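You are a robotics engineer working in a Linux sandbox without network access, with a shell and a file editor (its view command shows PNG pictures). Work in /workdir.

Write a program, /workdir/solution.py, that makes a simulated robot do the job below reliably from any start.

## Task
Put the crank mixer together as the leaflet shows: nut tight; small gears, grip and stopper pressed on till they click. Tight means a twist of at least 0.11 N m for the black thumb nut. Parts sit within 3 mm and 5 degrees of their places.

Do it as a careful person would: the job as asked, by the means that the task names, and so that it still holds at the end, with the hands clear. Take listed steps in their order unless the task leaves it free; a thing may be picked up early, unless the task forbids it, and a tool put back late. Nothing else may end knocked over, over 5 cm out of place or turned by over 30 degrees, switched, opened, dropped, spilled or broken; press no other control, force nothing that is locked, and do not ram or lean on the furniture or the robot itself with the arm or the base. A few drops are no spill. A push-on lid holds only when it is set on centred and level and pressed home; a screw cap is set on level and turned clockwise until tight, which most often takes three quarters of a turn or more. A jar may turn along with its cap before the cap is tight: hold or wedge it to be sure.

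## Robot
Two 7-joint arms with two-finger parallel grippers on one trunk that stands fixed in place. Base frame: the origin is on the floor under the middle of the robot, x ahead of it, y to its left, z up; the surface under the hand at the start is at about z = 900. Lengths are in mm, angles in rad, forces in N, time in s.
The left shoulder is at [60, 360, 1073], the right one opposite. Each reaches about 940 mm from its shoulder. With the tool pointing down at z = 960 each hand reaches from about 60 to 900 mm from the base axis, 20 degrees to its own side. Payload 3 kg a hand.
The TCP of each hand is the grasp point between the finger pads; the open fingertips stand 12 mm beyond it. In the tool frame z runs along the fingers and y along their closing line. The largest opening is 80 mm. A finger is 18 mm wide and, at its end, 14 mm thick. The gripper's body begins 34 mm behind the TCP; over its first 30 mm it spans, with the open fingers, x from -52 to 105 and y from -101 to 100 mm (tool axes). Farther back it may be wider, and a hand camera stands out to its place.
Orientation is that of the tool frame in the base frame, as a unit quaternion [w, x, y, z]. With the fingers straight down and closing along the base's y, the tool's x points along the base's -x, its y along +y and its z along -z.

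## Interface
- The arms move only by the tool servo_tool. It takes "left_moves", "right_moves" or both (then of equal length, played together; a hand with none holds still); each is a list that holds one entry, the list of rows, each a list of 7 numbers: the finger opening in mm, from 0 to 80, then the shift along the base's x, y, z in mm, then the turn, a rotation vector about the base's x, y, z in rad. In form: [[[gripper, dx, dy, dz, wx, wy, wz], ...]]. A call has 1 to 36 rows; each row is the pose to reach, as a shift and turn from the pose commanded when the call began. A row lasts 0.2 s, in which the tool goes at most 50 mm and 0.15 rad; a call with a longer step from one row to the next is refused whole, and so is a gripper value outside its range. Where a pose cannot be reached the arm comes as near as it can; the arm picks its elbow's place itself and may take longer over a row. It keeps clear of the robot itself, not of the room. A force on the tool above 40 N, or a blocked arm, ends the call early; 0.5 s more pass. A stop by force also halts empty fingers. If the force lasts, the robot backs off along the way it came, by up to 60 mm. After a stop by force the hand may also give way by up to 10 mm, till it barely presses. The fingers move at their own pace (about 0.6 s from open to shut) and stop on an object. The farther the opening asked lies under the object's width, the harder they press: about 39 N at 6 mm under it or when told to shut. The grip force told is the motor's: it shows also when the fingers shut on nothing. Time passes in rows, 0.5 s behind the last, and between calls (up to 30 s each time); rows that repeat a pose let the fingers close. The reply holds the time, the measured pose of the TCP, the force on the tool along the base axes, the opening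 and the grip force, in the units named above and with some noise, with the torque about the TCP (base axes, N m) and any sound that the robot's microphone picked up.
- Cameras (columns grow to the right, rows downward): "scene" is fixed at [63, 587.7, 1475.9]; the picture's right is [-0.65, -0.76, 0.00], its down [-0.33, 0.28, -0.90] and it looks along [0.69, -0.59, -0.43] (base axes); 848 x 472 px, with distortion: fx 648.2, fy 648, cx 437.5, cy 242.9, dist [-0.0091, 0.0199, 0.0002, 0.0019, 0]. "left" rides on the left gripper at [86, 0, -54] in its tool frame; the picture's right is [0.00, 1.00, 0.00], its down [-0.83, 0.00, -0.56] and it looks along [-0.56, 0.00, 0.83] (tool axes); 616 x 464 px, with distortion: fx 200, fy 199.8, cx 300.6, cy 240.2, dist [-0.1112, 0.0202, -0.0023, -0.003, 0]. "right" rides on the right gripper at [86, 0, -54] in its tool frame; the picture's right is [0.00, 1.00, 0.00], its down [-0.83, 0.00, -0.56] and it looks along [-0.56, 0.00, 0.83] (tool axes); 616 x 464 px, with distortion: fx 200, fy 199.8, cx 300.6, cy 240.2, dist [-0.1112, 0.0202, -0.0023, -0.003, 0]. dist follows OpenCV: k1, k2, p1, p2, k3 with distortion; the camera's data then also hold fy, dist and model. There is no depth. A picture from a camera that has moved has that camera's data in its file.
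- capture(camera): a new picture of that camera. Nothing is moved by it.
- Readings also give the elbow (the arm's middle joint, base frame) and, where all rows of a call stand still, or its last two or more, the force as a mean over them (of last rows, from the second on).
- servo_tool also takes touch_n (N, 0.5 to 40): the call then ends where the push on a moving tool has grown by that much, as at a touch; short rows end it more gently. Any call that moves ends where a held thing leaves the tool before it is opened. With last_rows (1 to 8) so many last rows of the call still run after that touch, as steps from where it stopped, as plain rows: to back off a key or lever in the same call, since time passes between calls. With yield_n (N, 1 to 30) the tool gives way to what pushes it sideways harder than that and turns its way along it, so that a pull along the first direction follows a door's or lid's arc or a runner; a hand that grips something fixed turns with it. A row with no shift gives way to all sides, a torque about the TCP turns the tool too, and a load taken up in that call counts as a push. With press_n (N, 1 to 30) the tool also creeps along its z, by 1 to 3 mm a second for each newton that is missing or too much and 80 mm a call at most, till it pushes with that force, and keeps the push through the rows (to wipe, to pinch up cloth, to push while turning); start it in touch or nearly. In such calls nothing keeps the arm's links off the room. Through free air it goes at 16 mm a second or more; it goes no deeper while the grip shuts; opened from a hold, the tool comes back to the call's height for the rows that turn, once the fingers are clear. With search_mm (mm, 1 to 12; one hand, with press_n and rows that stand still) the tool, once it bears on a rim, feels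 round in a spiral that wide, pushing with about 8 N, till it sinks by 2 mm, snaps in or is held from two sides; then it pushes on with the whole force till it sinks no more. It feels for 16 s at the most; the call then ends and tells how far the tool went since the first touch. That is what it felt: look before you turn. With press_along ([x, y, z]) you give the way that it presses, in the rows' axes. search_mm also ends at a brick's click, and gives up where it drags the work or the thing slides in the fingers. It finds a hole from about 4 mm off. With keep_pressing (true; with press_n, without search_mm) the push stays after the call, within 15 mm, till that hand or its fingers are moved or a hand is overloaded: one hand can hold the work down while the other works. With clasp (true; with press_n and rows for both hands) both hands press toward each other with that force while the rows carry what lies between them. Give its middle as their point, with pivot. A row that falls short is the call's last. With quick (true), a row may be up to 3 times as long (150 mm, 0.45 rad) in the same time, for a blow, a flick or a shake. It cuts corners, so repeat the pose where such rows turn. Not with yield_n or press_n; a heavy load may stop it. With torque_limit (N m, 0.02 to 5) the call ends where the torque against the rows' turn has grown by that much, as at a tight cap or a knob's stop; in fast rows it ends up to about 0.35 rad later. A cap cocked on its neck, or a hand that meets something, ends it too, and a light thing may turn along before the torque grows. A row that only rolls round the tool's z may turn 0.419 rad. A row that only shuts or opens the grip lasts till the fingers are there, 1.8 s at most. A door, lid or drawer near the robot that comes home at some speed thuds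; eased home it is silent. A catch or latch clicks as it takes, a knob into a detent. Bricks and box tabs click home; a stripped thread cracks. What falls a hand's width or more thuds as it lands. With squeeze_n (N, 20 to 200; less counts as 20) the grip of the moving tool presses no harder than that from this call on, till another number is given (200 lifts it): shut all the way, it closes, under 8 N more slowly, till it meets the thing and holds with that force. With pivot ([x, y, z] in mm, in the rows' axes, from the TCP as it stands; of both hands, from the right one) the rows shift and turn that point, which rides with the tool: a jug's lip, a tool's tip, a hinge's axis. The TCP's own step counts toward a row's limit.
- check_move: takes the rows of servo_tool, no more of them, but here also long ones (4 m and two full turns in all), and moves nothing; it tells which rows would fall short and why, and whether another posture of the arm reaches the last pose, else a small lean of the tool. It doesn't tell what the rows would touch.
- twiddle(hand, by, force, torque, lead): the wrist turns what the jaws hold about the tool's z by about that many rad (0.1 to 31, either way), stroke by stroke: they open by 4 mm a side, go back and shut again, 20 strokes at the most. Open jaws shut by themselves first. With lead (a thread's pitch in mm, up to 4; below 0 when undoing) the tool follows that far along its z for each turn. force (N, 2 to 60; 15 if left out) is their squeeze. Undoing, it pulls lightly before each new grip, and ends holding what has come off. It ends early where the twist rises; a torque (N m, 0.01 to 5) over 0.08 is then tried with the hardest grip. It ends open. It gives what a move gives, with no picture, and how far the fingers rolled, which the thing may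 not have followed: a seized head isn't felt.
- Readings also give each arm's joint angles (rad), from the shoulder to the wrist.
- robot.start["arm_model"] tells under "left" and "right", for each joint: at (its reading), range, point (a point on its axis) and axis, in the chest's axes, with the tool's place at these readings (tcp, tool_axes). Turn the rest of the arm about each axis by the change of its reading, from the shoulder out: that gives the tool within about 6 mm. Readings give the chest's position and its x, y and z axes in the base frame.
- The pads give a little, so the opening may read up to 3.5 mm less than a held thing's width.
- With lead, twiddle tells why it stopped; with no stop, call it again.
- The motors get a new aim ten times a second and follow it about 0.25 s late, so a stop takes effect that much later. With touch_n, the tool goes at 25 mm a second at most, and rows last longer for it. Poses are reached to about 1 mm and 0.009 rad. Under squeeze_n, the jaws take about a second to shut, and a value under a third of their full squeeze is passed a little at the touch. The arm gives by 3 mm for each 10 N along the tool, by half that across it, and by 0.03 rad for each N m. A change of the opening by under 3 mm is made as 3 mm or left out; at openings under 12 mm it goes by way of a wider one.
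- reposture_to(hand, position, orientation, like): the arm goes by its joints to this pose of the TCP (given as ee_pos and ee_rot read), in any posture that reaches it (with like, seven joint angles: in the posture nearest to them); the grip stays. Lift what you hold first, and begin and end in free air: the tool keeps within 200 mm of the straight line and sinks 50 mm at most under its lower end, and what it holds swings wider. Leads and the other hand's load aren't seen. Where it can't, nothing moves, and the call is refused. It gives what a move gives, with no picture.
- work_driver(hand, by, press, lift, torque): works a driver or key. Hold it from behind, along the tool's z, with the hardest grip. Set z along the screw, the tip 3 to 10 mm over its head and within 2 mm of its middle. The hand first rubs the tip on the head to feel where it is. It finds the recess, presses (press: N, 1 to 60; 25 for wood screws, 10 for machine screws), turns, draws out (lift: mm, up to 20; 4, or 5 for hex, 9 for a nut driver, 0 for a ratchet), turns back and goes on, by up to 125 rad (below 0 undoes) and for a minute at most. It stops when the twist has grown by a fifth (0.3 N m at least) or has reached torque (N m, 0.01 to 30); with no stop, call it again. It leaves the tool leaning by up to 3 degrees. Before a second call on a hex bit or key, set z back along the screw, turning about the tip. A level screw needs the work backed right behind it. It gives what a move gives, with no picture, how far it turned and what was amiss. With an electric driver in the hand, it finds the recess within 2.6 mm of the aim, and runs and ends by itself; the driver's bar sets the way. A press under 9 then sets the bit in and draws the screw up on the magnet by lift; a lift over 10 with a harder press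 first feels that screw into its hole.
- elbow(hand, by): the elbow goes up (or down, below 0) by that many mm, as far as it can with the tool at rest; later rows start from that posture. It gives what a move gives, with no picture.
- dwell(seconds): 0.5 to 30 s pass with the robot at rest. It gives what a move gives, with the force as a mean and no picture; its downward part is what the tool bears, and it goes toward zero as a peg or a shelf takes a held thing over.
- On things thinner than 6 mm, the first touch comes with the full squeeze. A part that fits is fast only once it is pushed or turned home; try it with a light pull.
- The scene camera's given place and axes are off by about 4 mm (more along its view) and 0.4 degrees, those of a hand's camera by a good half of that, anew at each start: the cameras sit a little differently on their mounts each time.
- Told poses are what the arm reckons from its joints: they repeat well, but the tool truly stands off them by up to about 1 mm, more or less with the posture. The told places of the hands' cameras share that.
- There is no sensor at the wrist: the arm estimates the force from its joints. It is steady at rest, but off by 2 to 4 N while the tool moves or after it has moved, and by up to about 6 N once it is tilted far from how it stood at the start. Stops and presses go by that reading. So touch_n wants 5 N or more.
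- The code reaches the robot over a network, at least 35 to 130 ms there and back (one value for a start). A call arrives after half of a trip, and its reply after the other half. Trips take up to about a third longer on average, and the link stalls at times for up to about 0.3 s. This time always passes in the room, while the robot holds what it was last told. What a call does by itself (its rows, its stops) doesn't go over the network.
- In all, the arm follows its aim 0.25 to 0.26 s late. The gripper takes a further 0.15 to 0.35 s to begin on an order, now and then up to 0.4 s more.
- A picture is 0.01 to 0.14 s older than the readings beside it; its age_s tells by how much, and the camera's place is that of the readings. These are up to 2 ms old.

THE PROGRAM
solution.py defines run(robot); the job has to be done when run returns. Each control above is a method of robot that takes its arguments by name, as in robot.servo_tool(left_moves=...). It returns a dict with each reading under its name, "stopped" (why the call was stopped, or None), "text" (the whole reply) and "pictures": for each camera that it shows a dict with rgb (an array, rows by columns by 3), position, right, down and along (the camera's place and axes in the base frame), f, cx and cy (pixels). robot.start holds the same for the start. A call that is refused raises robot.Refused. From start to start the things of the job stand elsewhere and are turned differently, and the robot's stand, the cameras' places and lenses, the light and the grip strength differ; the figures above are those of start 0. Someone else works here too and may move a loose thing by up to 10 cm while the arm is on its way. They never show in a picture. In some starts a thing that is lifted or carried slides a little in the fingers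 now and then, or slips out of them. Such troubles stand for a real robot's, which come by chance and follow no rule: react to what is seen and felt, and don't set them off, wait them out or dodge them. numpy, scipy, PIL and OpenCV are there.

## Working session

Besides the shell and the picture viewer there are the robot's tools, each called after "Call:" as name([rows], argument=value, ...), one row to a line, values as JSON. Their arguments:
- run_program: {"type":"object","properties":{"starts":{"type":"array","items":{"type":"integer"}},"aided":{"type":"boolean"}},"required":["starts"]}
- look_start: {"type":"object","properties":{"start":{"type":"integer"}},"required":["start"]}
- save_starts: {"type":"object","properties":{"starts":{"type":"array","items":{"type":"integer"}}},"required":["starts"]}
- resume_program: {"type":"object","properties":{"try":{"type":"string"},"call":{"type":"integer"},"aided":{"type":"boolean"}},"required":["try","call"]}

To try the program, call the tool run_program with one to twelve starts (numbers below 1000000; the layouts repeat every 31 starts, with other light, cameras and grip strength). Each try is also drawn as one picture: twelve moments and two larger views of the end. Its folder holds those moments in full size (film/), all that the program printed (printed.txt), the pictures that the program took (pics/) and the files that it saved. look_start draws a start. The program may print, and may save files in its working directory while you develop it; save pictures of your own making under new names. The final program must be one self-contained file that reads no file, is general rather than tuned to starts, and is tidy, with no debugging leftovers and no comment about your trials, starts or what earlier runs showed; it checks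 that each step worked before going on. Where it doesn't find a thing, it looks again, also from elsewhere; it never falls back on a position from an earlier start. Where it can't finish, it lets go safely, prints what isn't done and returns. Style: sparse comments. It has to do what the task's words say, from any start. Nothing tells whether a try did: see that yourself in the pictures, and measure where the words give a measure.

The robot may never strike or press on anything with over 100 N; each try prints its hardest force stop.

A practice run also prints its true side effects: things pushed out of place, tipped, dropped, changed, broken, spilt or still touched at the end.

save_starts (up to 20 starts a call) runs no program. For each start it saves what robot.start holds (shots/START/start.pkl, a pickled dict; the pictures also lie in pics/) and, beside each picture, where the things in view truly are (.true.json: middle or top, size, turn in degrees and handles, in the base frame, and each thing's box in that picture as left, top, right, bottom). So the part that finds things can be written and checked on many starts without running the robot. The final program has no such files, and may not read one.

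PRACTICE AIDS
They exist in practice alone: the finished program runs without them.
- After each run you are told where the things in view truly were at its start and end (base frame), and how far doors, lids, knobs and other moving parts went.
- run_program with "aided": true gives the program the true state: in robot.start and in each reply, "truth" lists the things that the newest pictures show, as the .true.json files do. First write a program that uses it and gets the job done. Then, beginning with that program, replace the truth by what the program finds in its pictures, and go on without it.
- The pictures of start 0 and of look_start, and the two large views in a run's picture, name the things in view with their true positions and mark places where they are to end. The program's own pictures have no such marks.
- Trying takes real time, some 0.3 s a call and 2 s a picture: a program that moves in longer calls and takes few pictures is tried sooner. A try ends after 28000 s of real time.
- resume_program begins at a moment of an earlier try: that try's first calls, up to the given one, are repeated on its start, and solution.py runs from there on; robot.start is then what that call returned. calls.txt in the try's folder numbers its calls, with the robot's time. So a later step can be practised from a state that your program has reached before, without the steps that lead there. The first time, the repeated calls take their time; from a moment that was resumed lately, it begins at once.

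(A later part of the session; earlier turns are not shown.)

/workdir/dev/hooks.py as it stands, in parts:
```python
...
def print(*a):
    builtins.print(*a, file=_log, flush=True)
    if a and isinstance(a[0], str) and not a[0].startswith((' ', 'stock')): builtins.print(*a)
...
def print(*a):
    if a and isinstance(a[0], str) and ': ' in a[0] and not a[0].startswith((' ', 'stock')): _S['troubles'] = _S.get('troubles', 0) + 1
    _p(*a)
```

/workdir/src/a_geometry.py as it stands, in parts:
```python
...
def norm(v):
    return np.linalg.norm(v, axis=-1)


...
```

Call:
run_program(starts=[112,113,114,115,116,117,118,119,120,121,122,123])

```text
start 112: the program ran to its end; ended at 548 s after 347 calls; force stops 0; side effects: none; picture: runs/027_start112/film.png
truly, at the start (base frame, mm): mixer jar middle [660.0, 40.0, 1010.0], turned -90.0 degrees; wire beater middle [785.0, 165.0, 1013.0], turned -90.0 degrees; wire beater middle [700.0, 165.0, 1013.0], turned -90.0 degrees; geared lid middle [730.0, 315.0, 991.0], turned -90.0 degrees; large yellow gear middle [590.0, 200.0, 979.0], turned -90.0 degrees; gear cover middle [755.0, -120.0, 973.0], turned -90.0 degrees; white crank middle [615.0, -119.0, 976.0], turned -90.0 degrees; small red gear middle [590.0, 355.0, 970.0], turned -90.0 degrees; small red gear middle [590.0, 290.0, 970.0], turned -90.0 degrees; black thumb nut middle [615.0, -230.0, 972.0], turned -90.0 degrees; red crank grip middle [755.0, -230.0, 980.0], turned -90.0 degrees; teal stopper middle [685.0, -295.0, 974.0], turned -90.0 degrees; kitchen scale tare button middle [664.0, 465.0, 919.0], slid to -0.0 (shut 0.0, open 2.0); pastry board middle [685.0, 40.0, 942.0], turned -90.0 degrees
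truly, at the end (base frame, mm): mixer jar middle [661.0, 40.0, 1010.0], turned -94.0 degrees; wire beater middle [663.0, 67.0, 1023.0], turned -96.0 degrees; wire beater middle [658.0, 13.0, 1023.0], turned -96.0 degrees; geared lid middle [660.0, 40.0, 1076.0], turned -95.0 degrees; large yellow gear middle [659.0, 39.0, 1076.0], turned -94.0 degrees; gear cover middle [659.0, 40.0, 1070.0], turned -94.0 degrees; white crank middle [657.0, 15.0, 1091.0], turned -94.0 degrees; small red gear middle [662.0, 67.0, 1068.0], turned -96.0 degrees; small red gear middle [658.0, 13.0, 1068.0], turned -96.0 degrees; black thumb nut middle [660.0, 40.0, 1100.0], turned -95.0 degrees; red crank grip middle [655.0, -14.0, 1103.0], turned -92.0 degrees; teal stopper middle [615.0, 43.0, 1065.0], turned -91.0 degrees; kitchen scale tare button middle [664.0, 465.0, 919.0], slid to -0.0 (shut 0.0, open 2.0); kitchen scale middle [750.0, 520.0, 909.0], turned -90.0 degrees; silicone spatula middle [590.0, 720.0, 906.0], turned -90.0 degrees
truly, parts that move: kitchen scale tare button slides from 0 (shut) to 2 (open) mm: -0 at the start, -0 to -0 on the way, -0 at the end; dial turns from 0 (shut) to 355 (open) degrees: 0 at the start, 0 to 0 on the way, 0 at the end
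The mixer is assembled.

start 113: the program ran to its end; ended at 530 s after 329 calls; force stops 0; side effects: none; picture: runs/027_start113/film.png
truly, at the start (base frame, mm): mixer jar middle [710.0, 40.0, 1010.0], turned -90.0 degrees; wire beater middle [835.0, 165.0, 1013.0], turned -90.0 degrees; wire beater middle [750.0, 165.0, 1013.0], turned -90.0 degrees; geared lid middle [780.0, 315.0, 991.0], turned -90.0 degrees; large yellow gear middle [640.0, 200.0, 979.0], turned -90.0 degrees; gear cover middle [805.0, -120.0, 973.0], turned -90.0 degrees; white crank middle [665.0, -119.0, 976.0], turned -90.0 degrees; small red gear middle [640.0, 355.0, 970.0], turned -90.0 degrees; small red gear middle [640.0, 290.0, 970.0], turned -90.0 degrees; black thumb nut middle [665.0, -230.0, 972.0], turned -90.0 degrees; red crank grip middle [805.0, -230.0, 980.0], turned -90.0 degrees; teal stopper middle [735.0, -295.0, 974.0], turned -90.0 degrees; pastry board middle [735.0, 40.0, 942.0], turned -90.0 degrees
truly, at the end (base frame, mm): mixer jar middle [682.0, 35.0, 1010.0], turned -102.0 degrees; wire beater middle [688.0, 61.0, 1023.0], turned -104.0 degrees; wire beater middle [677.0, 9.0, 1022.0], turned -104.0 degrees; geared lid middle [683.0, 35.0, 1076.0], turned -103.0 degrees; large yellow gear middle [683.0, 35.0, 1076.0], turned -104.0 degrees; gear cover middle [683.0, 35.0, 1070.0], turned -102.0 degrees; white crank middle [678.0, 11.0, 1091.0], turned -102.0 degrees; small red gear middle [689.0, 61.0, 1068.0], turned -104.0 degrees; small red gear middle [677.0, 9.0, 1068.0], turned -104.0 degrees; black thumb nut middle [683.0, 35.0, 1100.0], turned -103.0 degrees; red crank grip middle [672.0, -17.0, 1103.0],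 turned -92.0 degrees; teal stopper middle [639.0, 45.0, 1065.0], turned -90.0 degrees; kitchen scale tare button middle [714.0, 465.0, 919.0], slid to -0.0 (shut 0.0, open 2.0)
truly, parts that move: kitchen scale tare button slides from 0 (shut) to 2 (open) mm: -0 at the start, -0 to -0 on the way, -0 at the end; dial turns from 0 (shut) to 355 (open) degrees: 0 at the start, 0 to 0 on the way, 0 at the end
The mixer is assembled.

start 114: the program ran to its end; ended at 543 s after 336 calls; force stops 0; side effects: none; picture: runs/027_start114/film.png
truly, at the start (base frame, mm): mixer jar middle [660.0, 40.0, 1010.0], turned -90.0 degrees; wire beater middle [785.0, 165.0, 1013.0], turned -90.0 degrees; wire beater middle [700.0, 165.0, 1013.0], turned -90.0 degrees; geared lid middle [730.0, 315.0, 991.0], turned -90.0 degrees; large yellow gear middle [590.0, 200.0, 979.0], turned -90.0 degrees; gear cover middle [755.0, -120.0, 973.0], turned -90.0 degrees; white crank middle [615.0, -119.0, 976.0], turned -90.0 degrees; small red gear middle [590.0, 355.0, 970.0], turned -90.0 degrees; small red gear middle [590.0, 290.0, 970.0], turned -90.0 degrees; black thumb nut middle [615.0, -230.0, 972.0], turned -90.0 degrees; red crank grip middle [755.0, -230.0, 980.0], turned -90.0 degrees; teal stopper middle [685.0, -295.0, 974.0], turned -90.0 degrees; pastry board middle [685.0, 40.0, 942.0], turned -90.0 degrees; kitchen scale tare button middle [664.0, 465.0, 919.0], slid to -0.0 (shut 0.0, open 2.0); dial middle [890.0, 350.0, 948.0], turned to 0.0 degrees (shut 0.0, open 355.0); kitchen timer middle [890.0, 350.0, 917.0], turned -90.0 degrees
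truly, at the end (base frame, mm): mixer jar middle [661.0, 41.0, 1010.0], turned -101.0 degrees; wire beater middle [666.0, 67.0, 1022.0], turned -102.0 degrees; wire beater middle [656.0, 14.0, 1023.0], turned -102.0 degrees; geared lid middle [661.0, 40.0, 1076.0], turned -101.0 degrees; gear cover middle [661.0, 39.0, 1070.0], turned -101.0 degrees; white crank middle [657.0, 16.0, 1091.0], turned -100.0 degrees; black thumb nut middle [661.0, 40.0, 1100.0], turned -102.0 degrees; red crank grip middle [652.0, -11.0, 1103.0], turned -93.0 degrees; teal stopper middle [617.0, 49.0, 1065.0], turned -90.0 degrees; kitchen scale tare button middle [664.0, 465.0, 919.0], slid to -0.0 (shut 0.0, open 2.0); kitchen scale middle [750.0, 520.0, 909.0], turned -90.0 degrees; silicone spatula middle [590.0, 720.0, 906.0], turned -90.0 degrees
truly, parts that move: kitchen scale tare button slides from 0 (shut) to 2 (open) mm: -0 at the start, -0 to -0 on the way, -0 at the end; dial turns from 0 (shut) to 355 (open) degrees: 0 at the start, 0 to 0 on the way, 0 at the end
cover: it has been moved
grip: it slipped out of the fingers
The mixer is assembled.

start 115: the program ran to its end; ended at 529 s after 325 calls; force stops 0; side effects: none; picture: runs/027_start115/film.png
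truly, at the start (base frame, mm): mixer jar middle [660.0, 40.0, 1010.0], turned -90.0 degrees; wire beater middle [785.0, 165.0, 1013.0], turned -90.0 degrees; wire beater middle [700.0, 165.0, 1013.0], turned -90.0 degrees; geared lid middle [730.0, 315.0, 991.0], turned -90.0 degrees; large yellow gear middle [590.0, 200.0, 979.0], turned -90.0 degrees; gear cover middle [755.0, -120.0, 973.0], turned -90.0 degrees; white crank middle [615.0, -119.0, 976.0], turned -90.0 degrees; small red gear middle [590.0, 355.0, 970.0], turned -90.0 degrees; small red gear middle [590.0, 290.0, 970.0], turned -90.0 degrees; black thumb nut middle [615.0, -230.0, 972.0], turned -90.0 degrees; red crank grip middle [755.0, -230.0, 980.0], turned -90.0 degrees; teal stopper middle [685.0, -295.0, 974.0], turned -90.0 degrees; kitchen scale tare button middle [664.0, 465.0, 919.0], slid to -0.0 (shut 0.0, open 2.0); pastry board middle [685.0, 40.0, 942.0], turned -90.0 degrees; dial middle [890.0, 350.0, 948.0], turned to 0.0 degrees (shut 0.0, open 355.0)
truly, at the end (base frame, mm): mixer jar middle [660.0, 39.0, 1010.0], turned -90.0 degrees; wire beater middle [660.0, 66.0, 1022.0], turned -91.0 degrees; wire beater middle [659.0, 12.0, 1023.0], turned -92.0 degrees; geared lid middle [659.0, 39.0, 1076.0], turned -92.0 degrees; large yellow gear middle [659.0, 39.0, 1076.0], turned -84.0 degrees; gear cover middle [659.0, 38.0, 1070.0], turned -92.0 degrees; white crank middle [657.0, 15.0, 1091.0], turned -92.0 degrees; small red gear middle [660.0, 66.0, 1068.0], turned -91.0 degrees; small red gear middle [658.0, 12.0, 1068.0], turned -91.0 degrees; black thumb nut middle [659.0, 39.0, 1100.0], turned -92.0 degrees; teal stopper middle [614.0, 41.0, 1065.0], turned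 -64.0 degrees; kitchen scale middle [750.0, 520.0, 909.0], turned -90.0 degrees; silicone spatula middle [590.0, 720.0, 906.0], turned -90.0 degrees
truly, parts that move: kitchen scale tare button slides from 0 (shut) to 2 (open) mm: -0 at the start, -0 to -0 on the way, -0 at the end; dial turns from 0 (shut) to 355 (open) degrees: 0 at the start, 0 to 0 on the way, 0 at the end
The mixer is assembled.

start 116: the program ran to its end; ended at 531 s after 325 calls; force stops 0; side effects: none; picture: runs/027_start116/film.png
truly, at the start (base frame, mm): mixer jar middle [660.0, 40.0, 1010.0], turned -90.0 degrees; wire beater middle [785.0, 165.0, 1013.0], turned -90.0 degrees; wire beater middle [700.0, 165.0, 1013.0], turned -90.0 degrees; geared lid middle [730.0, 315.0, 991.0], turned -90.0 degrees; large yellow gear middle [590.0, 200.0, 979.0], turned -90.0 degrees; gear cover middle [755.0, -120.0, 973.0], turned -90.0 degrees; white crank middle [615.0, -119.0, 976.0], turned -90.0 degrees; small red gear middle [590.0, 355.0, 970.0], turned -90.0 degrees; small red gear middle [590.0, 290.0, 970.0], turned -90.0 degrees; black thumb nut middle [615.0, -230.0, 972.0], turned -90.0 degrees; red crank grip middle [755.0, -230.0, 980.0], turned -90.0 degrees; teal stopper middle [685.0, -295.0, 974.0], turned -90.0 degrees; pastry board middle [685.0, 40.0, 942.0], turned -90.0 degrees; kitchen scale tare button middle [664.0, 465.0, 919.0], slid to -0.0 (shut 0.0, open 2.0)
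truly, at the end (base frame, mm): mixer jar middle [661.0, 39.0, 1010.0], turned -93.0 degrees; wire beater middle [662.0, 66.0, 1023.0], turned -94.0 degrees; wire beater middle [659.0, 13.0, 1023.0], turned -94.0 degrees; geared lid middle [659.0, 40.0, 1076.0], turned -93.0 degrees; large yellow gear middle [659.0, 39.0, 1076.0], turned -93.0 degrees; gear cover middle [659.0, 40.0, 1070.0], turned -93.0 degrees; white crank middle [658.0, 15.0, 1091.0], turned -92.0 degrees; small red gear middle [661.0, 67.0, 1068.0], turned -95.0 degrees; small red gear middle [658.0, 13.0, 1068.0], turned -94.0 degrees; black thumb nut middle [659.0, 40.0, 1100.0], turned -93.0 degrees; red crank grip middle [657.0, -14.0, 1103.0], turned -90.0 degrees; teal stopper middle [614.0, 42.0, 1065.0], turned -90.0 degrees; kitchen scale tare button middle [664.0, 465.0, 919.0], slid to -0.0 (shut 0.0, open 2.0); kitchen scale middle [750.0, 520.0, 909.0], turned -90.0 degrees; silicone spatula middle [590.0, 720.0, 906.0], turned -90.0 degrees
truly, parts that move: kitchen scale tare button slides from 0 (shut) to 2 (open) mm: -0 at the start, -0 to -0 on the way, -0 at the end; dial turns from 0 (shut) to 355 (open) degrees: 0 at the start, 0 to 0 on the way, 0 at the end
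small gear: it is not where it was
The mixer is assembled.

start 117: the program ran to its end; ended at 507 s after 320 calls; force stops 0; side effects: none; picture: runs/027_start117/film.png
truly, at the start (base frame, mm): mixer jar middle [710.0, 40.0, 1010.0], turned -90.0 degrees; wire beater middle [835.0, 165.0, 1013.0], turned -90.0 degrees; wire beater middle [750.0, 165.0, 1013.0], turned -90.0 degrees; geared lid middle [780.0, 315.0, 991.0], turned -90.0 degrees; large yellow gear middle [640.0, 200.0, 979.0], turned -90.0 degrees; gear cover middle [805.0, -120.0, 973.0], turned -90.0 degrees; white crank middle [665.0, -119.0, 976.0], turned -90.0 degrees; small red gear middle [640.0, 355.0, 970.0], turned -90.0 degrees; small red gear middle [640.0, 290.0, 970.0], turned -90.0 degrees; black thumb nut middle [665.0, -230.0, 972.0], turned -90.0 degrees; red crank grip middle [805.0, -230.0, 980.0], turned -90.0 degrees; teal stopper middle [735.0, -295.0, 974.0], turned -90.0 degrees
truly, at the end (base frame, mm): mixer jar middle [682.0, 35.0, 1010.0], turned -91.0 degrees; wire beater middle [683.0, 62.0, 1023.0], turned -91.0 degrees; wire beater middle [682.0, 8.0, 1022.0], turned -93.0 degrees; geared lid middle [683.0, 36.0, 1076.0], turned -92.0 degrees; large yellow gear middle [683.0, 35.0, 1076.0], turned -92.0 degrees; gear cover middle [683.0, 35.0, 1070.0], turned -91.0 degrees; white crank middle [683.0, 11.0, 1091.0], turned -91.0 degrees; small red gear middle [683.0, 62.0, 1068.0], turned -91.0 degrees; small red gear middle [682.0, 8.0, 1068.0], turned -94.0 degrees; black thumb nut middle [683.0, 36.0, 1100.0], turned -93.0 degrees; red crank grip middle [683.0, -17.0, 1103.0], turned -90.0 degrees; teal stopper middle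 [638.0, 37.0, 1065.0], turned -90.0 degrees; kitchen scale tare button middle [714.0, 465.0, 919.0], slid to -0.0 (shut 0.0, open 2.0)
truly, parts that move: kitchen scale tare button slides from 0 (shut) to 2 (open) mm: -0 at the start, -0 to -0 on the way, -0 at the end; dial turns from 0 (shut) to 355 (open) degrees: 0 at the start, 0 to 0 on the way, 0 at the end
The mixer is assembled.

start 118: the program ran to its end; ended at 503 s after 311 calls; force stops 0; side effects: none; picture: runs/027_start118/film.png
truly, at the start (base frame, mm): mixer jar middle [660.0, 40.0, 1010.0], turned -90.0 degrees; wire beater middle [785.0, 165.0, 1013.0], turned -90.0 degrees; wire beater middle [700.0, 165.0, 1013.0], turned -90.0 degrees; geared lid middle [730.0, 315.0, 991.0], turned -90.0 degrees; large yellow gear middle [590.0, 200.0, 979.0], turned -90.0 degrees; gear cover middle [755.0, -120.0, 973.0], turned -90.0 degrees; white crank middle [615.0, -119.0, 976.0], turned -90.0 degrees; small red gear middle [590.0, 355.0, 970.0], turned -90.0 degrees; small red gear middle [590.0, 290.0, 970.0], turned -90.0 degrees; black thumb nut middle [615.0, -230.0, 972.0], turned -90.0 degrees; red crank grip middle [755.0, -230.0, 980.0], turned -90.0 degrees; teal stopper middle [685.0, -295.0, 974.0], turned -90.0 degrees; pastry board middle [685.0, 40.0, 942.0], turned -90.0 degrees
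truly, at the end (base frame, mm): mixer jar middle [661.0, 39.0, 1010.0], turned -92.0 degrees; wire beater middle [662.0, 66.0, 1023.0], turned -93.0 degrees; wire beater middle [660.0, 12.0, 1023.0], turned -93.0 degrees; geared lid middle [660.0, 39.0, 1076.0], turned -92.0 degrees; large yellow gear middle [660.0, 38.0, 1076.0], turned -93.0 degrees; gear cover middle [661.0, 38.0, 1070.0], turned -91.0 degrees; white crank middle [659.0, 14.0, 1091.0], turned -92.0 degrees; small red gear middle [662.0, 66.0, 1068.0], turned -92.0 degrees; small red gear middle [660.0, 12.0, 1068.0], turned -93.0 degrees; black thumb nut middle [660.0, 39.0, 1100.0], turned -92.0 degrees; red crank grip middle [658.0, -15.0, 1103.0], turned -91.0 degrees; teal stopper middle [615.0, 40.0, 1065.0], turned -90.0 degrees; kitchen scale tare button middle [664.0, 465.0, 919.0], slid to -0.0 (shut 0.0, open 2.0); kitchen scale middle [750.0, 520.0, 909.0], turned -90.0 degrees; silicone spatula middle [590.0, 720.0, 906.0], turned -90.0 degrees
truly, parts that move: kitchen scale tare button slides from 0 (shut) to 2 (open) mm: -0 at the start, -0 to -0 on the way, -0 at the end; dial turns from 0 (shut) to 355 (open) degrees: 0 at the start, 0 to 0 on the way, 0 at the end
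The mixer is assembled.

start 119: the program ran to its end; ended at 493 s after 318 calls; force stops 0; side effects: none; picture: runs/027_start119/film.png
truly, at the start (base frame, mm): mixer jar middle [710.0, 40.0, 1010.0], turned -90.0 degrees; wire beater middle [835.0, 165.0, 1013.0], turned -90.0 degrees; wire beater middle [750.0, 165.0, 1013.0], turned -90.0 degrees; geared lid middle [780.0, 315.0, 991.0], turned -90.0 degrees; large yellow gear middle [640.0, 200.0, 979.0], turned -90.0 degrees; gear cover middle [805.0, -120.0, 973.0], turned -90.0 degrees; white crank middle [665.0, -119.0, 976.0], turned -90.0 degrees; small red gear middle [640.0, 355.0, 970.0], turned -90.0 degrees; small red gear middle [640.0, 290.0, 970.0], turned -90.0 degrees; black thumb nut middle [665.0, -230.0, 972.0], turned -90.0 degrees; red crank grip middle [805.0, -230.0, 980.0], turned -90.0 degrees; teal stopper middle [735.0, -295.0, 974.0], turned -90.0 degrees; pastry board middle [735.0, 40.0, 942.0], turned -90.0 degrees
truly, at the end (base frame, mm): mixer jar middle [683.0, 36.0, 1010.0], turned -92.0 degrees; wire beater middle [683.0, 63.0, 1023.0], turned -92.0 degrees; wire beater middle [682.0, 9.0, 1022.0], turned -93.0 degrees; geared lid middle [683.0, 36.0, 1076.0], turned -93.0 degrees; large yellow gear middle [683.0, 36.0, 1076.0], turned -104.0 degrees; gear cover middle [683.0, 36.0, 1070.0], turned -92.0 degrees; white crank middle [683.0, 11.0, 1091.0], turned -91.0 degrees; small red gear middle [684.0, 63.0, 1068.0], turned -93.0 degrees; small red gear middle [682.0, 9.0, 1068.0], turned -94.0 degrees; black thumb nut middle [683.0, 36.0, 1100.0], turned -92.0 degrees; red crank grip middle [683.0, -17.0, 1103.0], turned -106.0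 degrees; teal stopper middle [638.0, 38.0, 1065.0], turned -90.0 degrees; kitchen scale tare button middle [714.0, 465.0, 919.0], slid to -0.0 (shut 0.0, open 2.0)
truly, parts that move: kitchen scale tare button slides from 0 (shut) to 2 (open) mm: -0 at the start, -0 to -0 on the way, -0 at the end; dial turns from 0 (shut) to 355 (open) degrees: 0 at the start, 0 to 0 on the way, 0 at the end
The mixer is assembled.

start 120: the program ran to its end; ended at 504 s after 320 calls; force stops 0; side effects: none; picture: runs/027_start120/film.png
truly, at the start (base frame, mm): mixer jar middle [660.0, 40.0, 1010.0], turned -90.0 degrees; wire beater middle [785.0, 165.0, 1013.0], turned -90.0 degrees; wire beater middle [700.0, 165.0, 1013.0], turned -90.0 degrees; geared lid middle [730.0, 315.0, 991.0], turned -90.0 degrees; large yellow gear middle [590.0, 200.0, 979.0], turned -90.0 degrees; gear cover middle [755.0, -120.0, 973.0], turned -90.0 degrees; white crank middle [615.0, -119.0, 976.0], turned -90.0 degrees; small red gear middle [590.0, 355.0, 970.0], turned -90.0 degrees; small red gear middle [590.0, 290.0, 970.0], turned -90.0 degrees; black thumb nut middle [615.0, -230.0, 972.0], turned -90.0 degrees; red crank grip middle [755.0, -230.0, 980.0], turned -90.0 degrees; teal stopper middle [685.0, -295.0, 974.0], turned -90.0 degrees
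truly, at the end (base frame, mm): mixer jar middle [661.0, 40.0, 1010.0], turned -91.0 degrees; wire beater middle [661.0, 67.0, 1022.0], turned -92.0 degrees; wire beater middle [661.0, 13.0, 1022.0], turned -92.0 degrees; geared lid middle [660.0, 39.0, 1076.0], turned -91.0 degrees; large yellow gear middle [660.0, 40.0, 1076.0], turned -92.0 degrees; gear cover middle [660.0, 40.0, 1070.0], turned -90.0 degrees; white crank middle [660.0, 16.0, 1091.0], turned -91.0 degrees; small red gear middle [661.0, 67.0, 1068.0], turned -92.0 degrees; small red gear middle [661.0, 13.0, 1068.0], turned -92.0 degrees; black thumb nut middle [660.0, 39.0, 1100.0], turned -91.0 degrees; red crank grip middle [660.0, -13.0, 1103.0], turned -93.0 degrees; teal stopper middle [615.0, 40.0, 1065.0], turned -90.0 degrees; kitchen scale tare button middle [664.0, 465.0, 919.0], slid to -0.0 (shut 0.0, open 2.0); kitchen scale middle [750.0, 520.0, 909.0], turned -90.0 degrees; silicone spatula middle [590.0, 720.0, 906.0], turned -90.0 degrees
truly, parts that move: kitchen scale tare button slides from 0 (shut) to 2 (open) mm: -0 at the start, -0 to -0 on the way, -0 at the end; dial turns from 0 (shut) to 355 (open) degrees: 0 at the start, 0 to 0 on the way, 0 at the end
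The mixer is assembled.

start 121: the program ran to its end; ended at 551 s after 331 calls; force stops 0; side effects: none; picture: runs/027_start121/film.png
truly, at the start (base frame, mm): mixer jar middle [660.0, 40.0, 1010.0], turned -90.0 degrees; wire beater middle [785.0, 165.0, 1013.0], turned -90.0 degrees; wire beater middle [700.0, 165.0, 1013.0], turned -90.0 degrees; geared lid middle [730.0, 315.0, 991.0], turned -90.0 degrees; large yellow gear middle [590.0, 200.0, 979.0], turned -90.0 degrees; gear cover middle [755.0, -120.0, 973.0], turned -90.0 degrees; white crank middle [615.0, -119.0, 976.0], turned -90.0 degrees; small red gear middle [590.0, 355.0, 970.0], turned -90.0 degrees; small red gear middle [590.0, 290.0, 970.0], turned -90.0 degrees; black thumb nut middle [615.0, -230.0, 972.0], turned -90.0 degrees; red crank grip middle [755.0, -230.0, 980.0], turned -90.0 degrees; teal stopper middle [685.0, -295.0, 974.0], turned -90.0 degrees; pastry board middle [685.0, 40.0, 942.0], turned -90.0 degrees
truly, at the end (base frame, mm): mixer jar middle [661.0, 39.0, 1010.0], turned -91.0 degrees; wire beater middle [661.0, 66.0, 1023.0], turned -91.0 degrees; wire beater middle [660.0, 12.0, 1023.0], turned -92.0 degrees; geared lid middle [659.0, 39.0, 1076.0], turned -91.0 degrees; large yellow gear middle [659.0, 40.0, 1076.0], turned -92.0 degrees; gear cover middle [659.0, 40.0, 1070.0], turned -91.0 degrees; white crank middle [659.0, 15.0, 1091.0], turned -91.0 degrees; small red gear middle [661.0, 66.0, 1068.0], turned -91.0 degrees; small red gear middle [659.0, 12.0, 1068.0], turned -131.0 degrees; black thumb nut middle [659.0, 39.0, 1100.0], turned -92.0 degrees; red crank grip middle [659.0, -13.0, 1103.0], turned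 -91.0 degrees; teal stopper middle [614.0, 40.0, 1065.0], turned -90.0 degrees; kitchen scale tare button middle [664.0, 465.0, 919.0], slid to -0.0 (shut 0.0, open 2.0); kitchen scale middle [750.0, 520.0, 909.0], turned -90.0 degrees; silicone spatula middle [590.0, 720.0, 906.0], turned -90.0 degrees
truly, parts that move: kitchen scale tare button slides from 0 (shut) to 2 (open) mm: -0 at the start, -0 to -0 on the way, -0 at the end; dial turns from 0 (shut) to 355 (open) degrees: 0 at the start, 0 to 0 on the way, 0 at the end
small gear: it slipped out of the fingers
The mixer is assembled.

start 122: the program ran to its end; ended at 507 s after 320 calls; force stops 0; side effects: none; picture: runs/027_start122/film.png
truly, at the start (base frame, mm): mixer jar middle [660.0, 40.0, 1010.0], turned -90.0 degrees; wire beater middle [785.0, 165.0, 1013.0], turned -90.0 degrees; wire beater middle [700.0, 165.0, 1013.0], turned -90.0 degrees; geared lid middle [730.0, 315.0, 991.0], turned -90.0 degrees; large yellow gear middle [590.0, 200.0, 979.0], turned -90.0 degrees; gear cover middle [755.0, -120.0, 973.0], turned -90.0 degrees; white crank middle [615.0, -119.0, 976.0], turned -90.0 degrees; small red gear middle [590.0, 355.0, 970.0], turned -90.0 degrees; small red gear middle [590.0, 290.0, 970.0], turned -90.0 degrees; black thumb nut middle [615.0, -230.0, 972.0], turned -90.0 degrees; red crank grip middle [755.0, -230.0, 980.0], turned -90.0 degrees; teal stopper middle [685.0, -295.0, 974.0], turned -90.0 degrees; pastry board middle [685.0, 40.0, 942.0], turned -90.0 degrees; kitchen scale tare button middle [664.0, 465.0, 919.0], slid to -0.0 (shut 0.0, open 2.0)
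truly, at the end (base frame, mm): mixer jar middle [660.0, 40.0, 1010.0], turned -90.0 degrees; wire beater middle [660.0, 67.0, 1022.0], turned -91.0 degrees; wire beater middle [660.0, 13.0, 1022.0], turned -92.0 degrees; geared lid middle [660.0, 40.0, 1076.0], turned -91.0 degrees; large yellow gear middle [660.0, 40.0, 1076.0], turned -90.0 degrees; gear cover middle [660.0, 40.0, 1070.0], turned -90.0 degrees; white crank middle [660.0, 16.0, 1091.0], turned -90.0 degrees; small red gear middle [660.0, 67.0, 1068.0], turned -91.0 degrees; small red gear middle [660.0, 13.0, 1068.0], turned -91.0 degrees; black thumb nut middle [660.0, 40.0, 1100.0], turned -91.0 degrees; red crank grip middle [660.0, -12.0, 1103.0], turned -93.0 degrees; teal stopper middle [615.0, 40.0, 1065.0], turned -90.0 degrees; kitchen scale tare button middle [664.0, 465.0, 919.0], slid to -0.0 (shut 0.0, open 2.0); kitchen scale middle [750.0, 520.0, 909.0], turned -90.0 degrees; silicone spatula middle [590.0, 720.0, 906.0], turned -90.0 degrees
truly, parts that move: kitchen scale tare button slides from 0 (shut) to 2 (open) mm: -0 at the start, -0 to -0 on the way, -0 at the end; dial turns from 0 (shut) to 355 (open) degrees: 0 at the start, 0 to 0 on the way, 0 at the end
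The mixer is assembled.

start 123: the program ran to its end; ended at 498 s after 311 calls; force stops 0; side effects: none; picture: runs/027_start123/film.png
truly, at the start (base frame, mm): mixer jar middle [660.0, 40.0, 1010.0], turned -90.0 degrees; wire beater middle [785.0, 165.0, 1013.0], turned -90.0 degrees; wire beater middle [700.0, 165.0, 1013.0], turned -90.0 degrees; geared lid middle [730.0, 315.0, 991.0], turned -90.0 degrees; large yellow gear middle [590.0, 200.0, 979.0], turned -90.0 degrees; gear cover middle [755.0, -120.0, 973.0], turned -90.0 degrees; white crank middle [615.0, -119.0, 976.0], turned -90.0 degrees; small red gear middle [590.0, 355.0, 970.0], turned -90.0 degrees; small red gear middle [590.0, 290.0, 970.0], turned -90.0 degrees; black thumb nut middle [615.0, -230.0, 972.0], turned -90.0 degrees; red crank grip middle [755.0, -230.0, 980.0], turned -90.0 degrees; teal stopper middle [685.0, -295.0, 974.0], turned -90.0 degrees; pastry board middle [685.0, 40.0, 942.0], turned -90.0 degrees
truly, at the end (base frame, mm): mixer jar middle [662.0, 40.0, 1010.0], turned -94.0 degrees; wire beater middle [664.0, 67.0, 1022.0], turned -94.0 degrees; wire beater middle [660.0, 13.0, 1023.0], turned -94.0 degrees; geared lid middle [661.0, 40.0, 1076.0], turned -94.0 degrees; large yellow gear middle [661.0, 40.0, 1076.0], turned -94.0 degrees; gear cover middle [661.0, 40.0, 1070.0], turned -93.0 degrees; white crank middle [660.0, 15.0, 1091.0], turned -93.0 degrees; small red gear middle [664.0, 67.0, 1068.0], turned -96.0 degrees; small red gear middle [660.0, 13.0, 1068.0], turned -93.0 degrees; black thumb nut middle [661.0, 40.0, 1100.0], turned -94.0 degrees; red crank grip middle [659.0, -13.0, 1103.0], turned -92.0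 degrees; teal stopper middle [616.0, 43.0, 1065.0], turned -90.0 degrees; kitchen scale tare button middle [664.0, 465.0, 919.0], slid to -0.0 (shut 0.0, open 2.0); kitchen scale middle [750.0, 520.0, 909.0], turned -90.0 degrees; silicone spatula middle [590.0, 720.0, 906.0], turned -90.0 degrees
truly, parts that move: kitchen scale tare button slides from 0 (shut) to 2 (open) mm: -0 at the start, -0 to -0 on the way, -0 at the end; dial turns from 0 (shut) to 355 (open) degrees: 0 at the start, 0 to 0 on the way, 0 at the end
The mixer is assembled.
```

```bash
cd /workdir && cp solution.py dev/solution_027.py && rm -rf src_027 && cp -r src src_027 && ls runs/027_start115 && ls runs/027_start115/pics | tail -8 && ls runs/027_start115/film
```

```text
calls.txt
film
film.png
pics
printed.txt
solution.py
352_right.json
352_right.png
354_right.json
354_right.png
362_right.json
362_right.png
365_right.json
365_right.png
00_0s.png
01_24s.png
02_49s.png
03_92s.png
04_119s.png
05_151s.png
06_190s.png
07_241s.png
08_301s.png
09_356s.png
10_444s.png
11_529s.png
```

View /workdir/runs/027_start115/film.png

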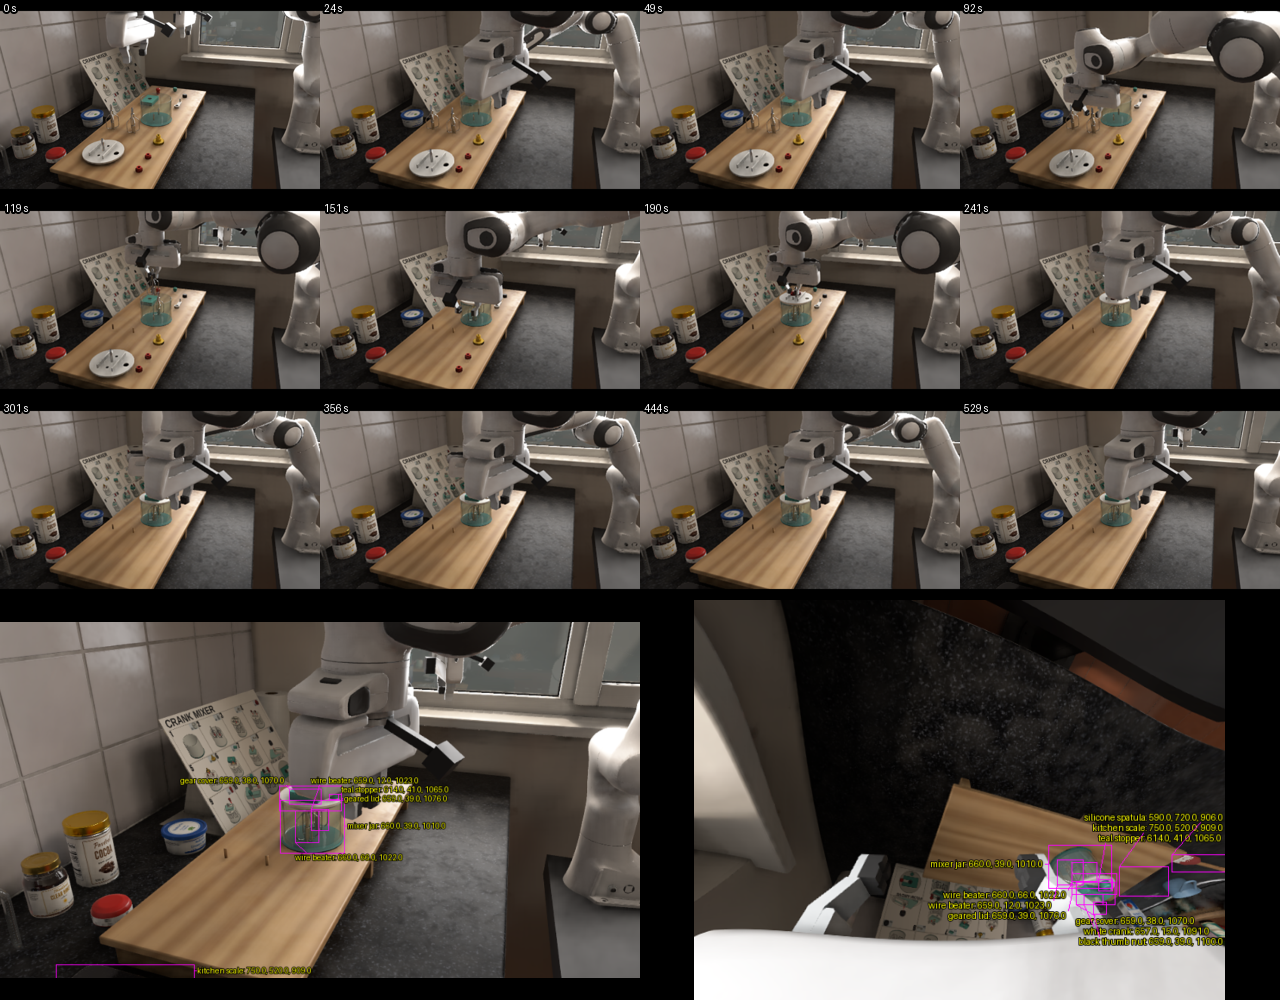

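View /workdir/runs/027_start114/film.png

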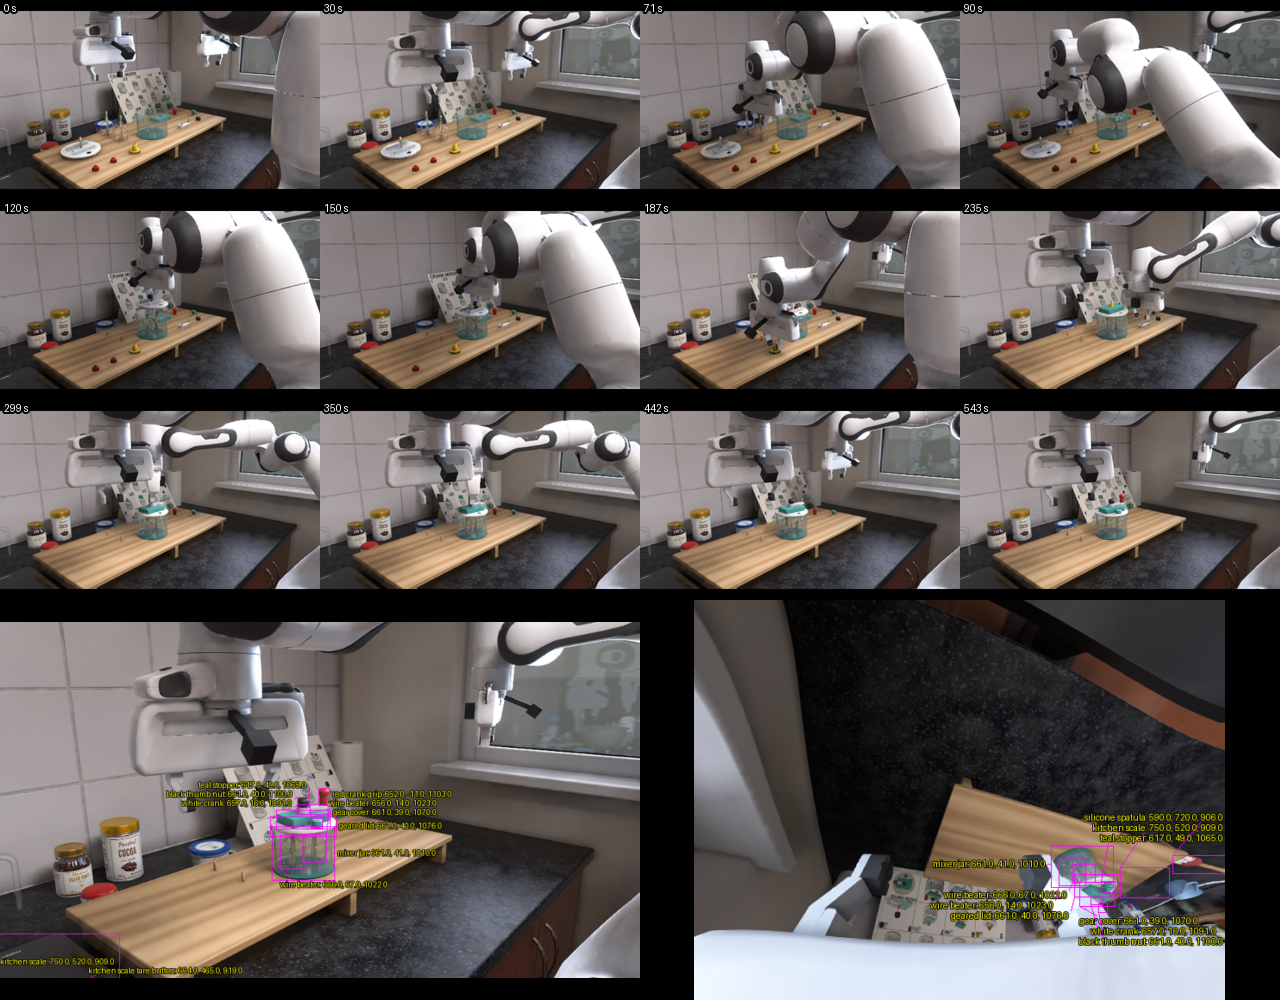

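```bash
cd /workdir && ls runs/027_start114/pics/*.png | xargs -n1 basename | tr '\n' ' '; python3 - <<'E'
import cv2,glob,numpy as np
def L(f):
    im=cv2.imread(f)[::-1,::-1].copy(); cv2.putText(im,f.split('start')[1],(4,14),0,.5,(0,255,255),1); return im
a=sorted(glob.glob('runs/027_start115/pics/*.png'))[-2:]
b=[f for f in sorted(glob.glob('runs/027_start114/pics/*.png')) if 'scene' not in f]
print(); print(len(b))
cv2.imwrite('pics/m.png',np.vstack([np.hstack([L(f) for f in a]),np.hstack([L(f) for f in (b[36],b[38])])]))
E
```

```text
000_left.png 000_right.png 000_scene.png 015_right.png 017_right.png 021_left.png 024_left.png 027_left.png 029_left.png 034_left.png 036_left.png 039_left.png 045_left.png 047_left.png 049_left.png 054_left.png 057_left.png 059_left.png 065_left.png 067_left.png 070_left.png 074_left.png 077_left.png 083_left.png 085_left.png 087_left.png 092_left.png 094_left.png 096_left.png 102_left.png 110_left.png 113_left.png 117_left.png 119_left.png 122_left.png 127_left.png 135_left.png 137_left.png 142_left.png 144_left.png 150_left.png 153_right.png 156_right.png 158_right.png 160_right.png 164_right.png 167_right.png 172_right.png 174_right.png 177_right.png 181_right.png 183_right.png 189_right.png 191_right.png 193_right.png 197_right.png 200_right.png 287_right.png 290_right.png 293_right.png 301_right.png 303_right.png 306_right.png 308_right.png 312_right.png 318_left.png 320_left.png 324_right.png 326_right.png 329_right.png 331_right.png 335_right.png 337_right.png 342_right.png 350_right.png 352_right.png 356_right.png 358_right.png 360_right.png 365_right.png 374_right.png 376_right.png 
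81
```

View /workdir/pics/m.png

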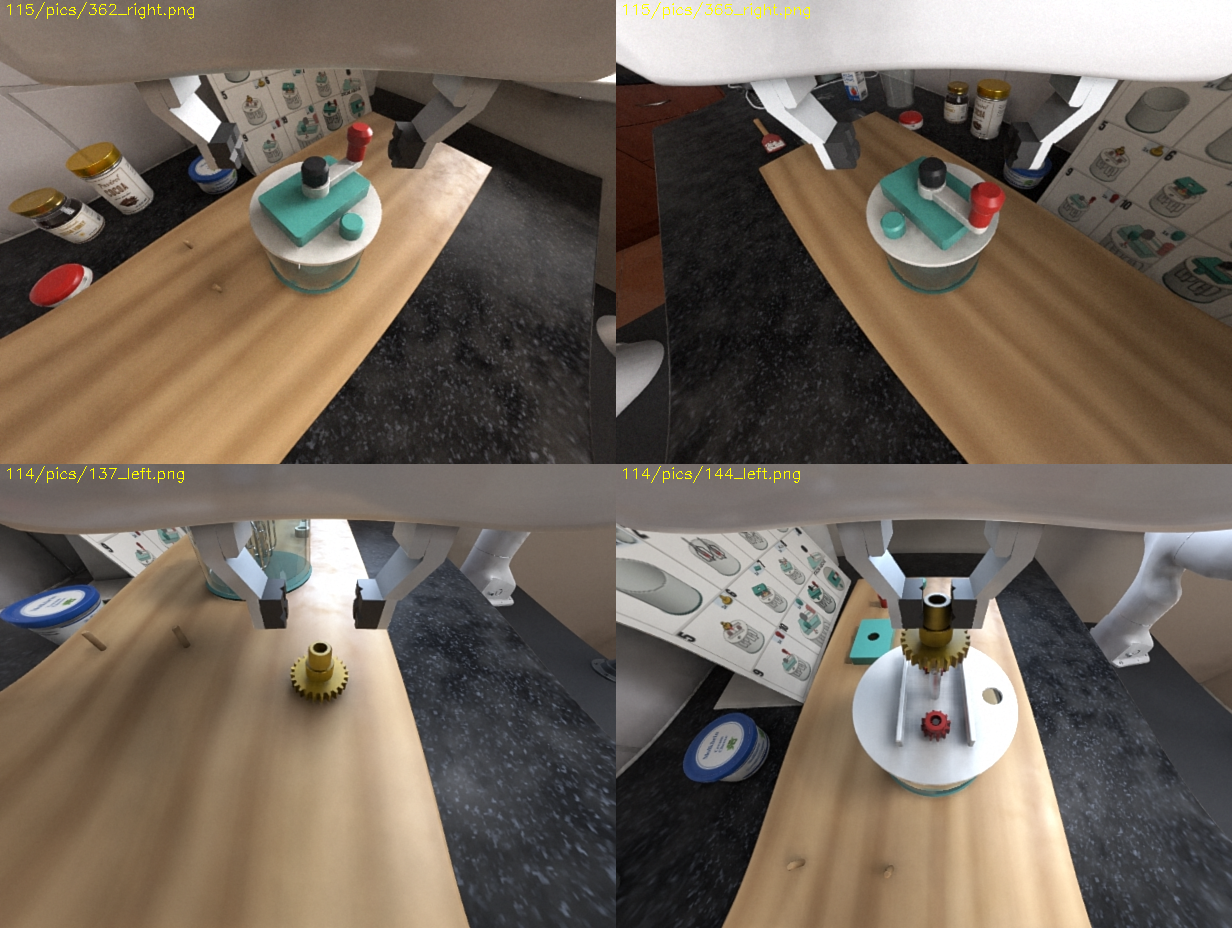

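```bash
cd /workdir && cat > dev/judge.py <<'E'
import numpy as np,sys
# rows: start; jar; beater+; beater-; lid; wheel; cover; crank; pinion+; pinion-; nut; grip; stopper   (x y yaw, or -)
N='b+ b- lid wheel cover crank p+ p- nut grip stop'.split()
O=np.array([(0,27),(0,-27),(0,0),(0,0),(0,0),(0,-24.5),(0,27),(0,-27),(0,0),(0,-52),(-45,0)],float)
PAR=[None,None,None,2,2,3,0,1,2,5,2]
def R(a): a=np.radians(a+90); return np.array([[np.cos(a),-np.sin(a)],[np.sin(a),np.cos(a)]])
print('start '+' '.join(f'{n:>9}' for n in N))
for l in sys.stdin:
    c=[x.split() for x in l.split(';')]
    if len(c)<3: continue
    j=np.array(c[1],float); P=[np.array(x,float) if x!=['-'] else None for x in c[2:]]; out=[]
    for i,p in enumerate(P):
        if p is None: out.append('-'); continue
        e=np.linalg.norm(p[:2]-j[:2]-R(j[2])@O[i])
        out.append(f'{e:.1f}'+(f'/{p[2]-j[2]:+.0f}' if N[i] in('lid','cover','crank','b+','b-') else ''))
    print(c[0][0].ljust(5),*[f'{o:>9}' for o in out])
E
python3 dev/judge.py <<'E'
112; 661 40 -94; 663 67 -96; 658 13 -96; 660 40 -95; 659 39 -94; 659 40 -94; 657 15 -94; 662 67 -96; 658 13 -96; 660 40 -95; 655 -14 -92; 615 43 -91
113; 682 35 -102; 688 61 -104; 677 9 -104; 683 35 -103; 683 35 -104; 683 35 -102; 678 11 -102; 689 61 -104; 677 9 -104; 683 35 -103; 672 -17 -92; 639 45 -90
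114; 661 41 -101; 666 67 -102; 656 14 -102; 661 40 -101; -; 661 39 -101; 657 16 -100; -; -; 661 40 -102; 652 -11 -93; 617 49 -90
115; 660 39 -90; 660 66 -91; 659 12 -92; 659 39 -92; 659 39 -84; 659 38 -92; 657 15 -92; 660 66 -91; 658 12 -91; 659 39 -92; -; 614 41 -64
116; 661 39 -93; 662 66 -94; 659 13 -94; 659 40 -93; 659 39 -93; 659 40 -93; 658 15 -92; 661 67 -95; 658 13 -94; 659 40 -93; 657 -14 -90; 614 42 -90
117; 682 35 -91; 683 62 -91; 682 8 -93; 683 36 -92; 683 35 -92; 683 35 -91; 683 11 -91; 683 62 -91; 682 8 -94; 683 36 -93; 683 -17 -90; 638 37 -90
118; 661 39 -92; 662 66 -93; 660 12 -93; 660 39 -92; 660 38 -93; 661 38 -91; 659 14 -92; 662 66 -92; 660 12 -93; 660 39 -92; 658 -15 -91; 615 40 -90
119; 683 36 -92; 683 63 -92; 682 9 -93; 683 36 -93; 683 36 -104; 683 36 -92; 683 11 -91; 684 63 -93; 682 9 -94; 683 36 -92; 683 -17 -106; 638 38 -90
120; 661 40 -91; 661 67 -92; 661 13 -92; 660 39 -91; 660 40 -92; 660 40 -90; 660 16 -91; 661 67 -92; 661 13 -92; 660 39 -91; 660 -13 -93; 615 40 -90
121; 661 39 -91; 661 66 -91; 660 12 -92; 659 39 -91; 659 40 -92; 659 40 -91; 659 15 -91; 661 66 -91; 659 12 -131; 659 39 -92; 659 -13 -91; 614 40 -90
122; 660 40 -90; 660 67 -91; 660 13 -92; 660 40 -91; 660 40 -90; 660 40 -90; 660 16 -90; 660 67 -91; 660 13 -91; 660 40 -91; 660 -12 -93; 615 40 -90
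123; 662 40 -94; 664 67 -94; 660 13 -94; 661 40 -94; 661 40 -94; 661 40 -93; 660 15 -93; 664 67 -96; 660 13 -93; 661 40 -94; 659 -13 -92; 616 43 -90
E
```

```text
start        b+        b-       lid     wheel     cover     crank        p+        p-       nut      grip      stop
112      0.1/-2    1.1/-2    1.0/-1       2.2    2.0/+0    2.4/+0       0.9       1.1       1.0       3.2       1.1
113      0.6/-2    0.7/-2    1.0/-1       1.0    1.0/+0    1.1/+0       1.4       0.7       1.0       1.4       1.2
114      0.5/-1    0.5/-1    1.0/+0         -    2.0/+0    1.2/+1         -         -       1.0       1.3       0.6
115      0.0/-1    1.0/-2    1.0/-2       1.0    1.4/-2    3.0/-2       0.0       2.0       1.0         -       2.2
116      0.4/-1    1.1/-1    2.2/+0       2.0    2.2/+0    1.8/+1       1.8       1.9       2.2       1.7       2.2
117      0.5/+0    0.5/-2    1.4/-1       1.0    1.0/+0    1.5/+0       0.5       0.5       1.4       1.9       1.6
118      0.1/-1    0.1/-1    1.0/+0       1.4    1.0/+1    1.3/+0       0.1       0.1       1.0       2.4       1.2
119      0.9/+0    0.1/-1    0.0/-1       0.0    0.0/+0    1.0/+1       0.1       0.1       0.0       2.1       0.4
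120      0.5/-1    0.5/-1    1.4/+0       1.0    1.0/+1    0.8/+0       0.5       0.5       1.4       1.0       1.3
121      0.5/+0    0.5/-1    2.0/+0       2.2    2.2/+0    1.6/+0       0.5       1.5       2.0       1.1       2.0
122      0.0/-1    0.0/-2    0.0/-1       0.0    0.0/+0    0.5/+0       0.0       0.0       0.0       0.0       0.0
123      0.1/+0    0.1/+0    1.0/+0       1.0    1.0/+1    0.6/+1       0.1       0.1       1.0       1.3       1.1
```

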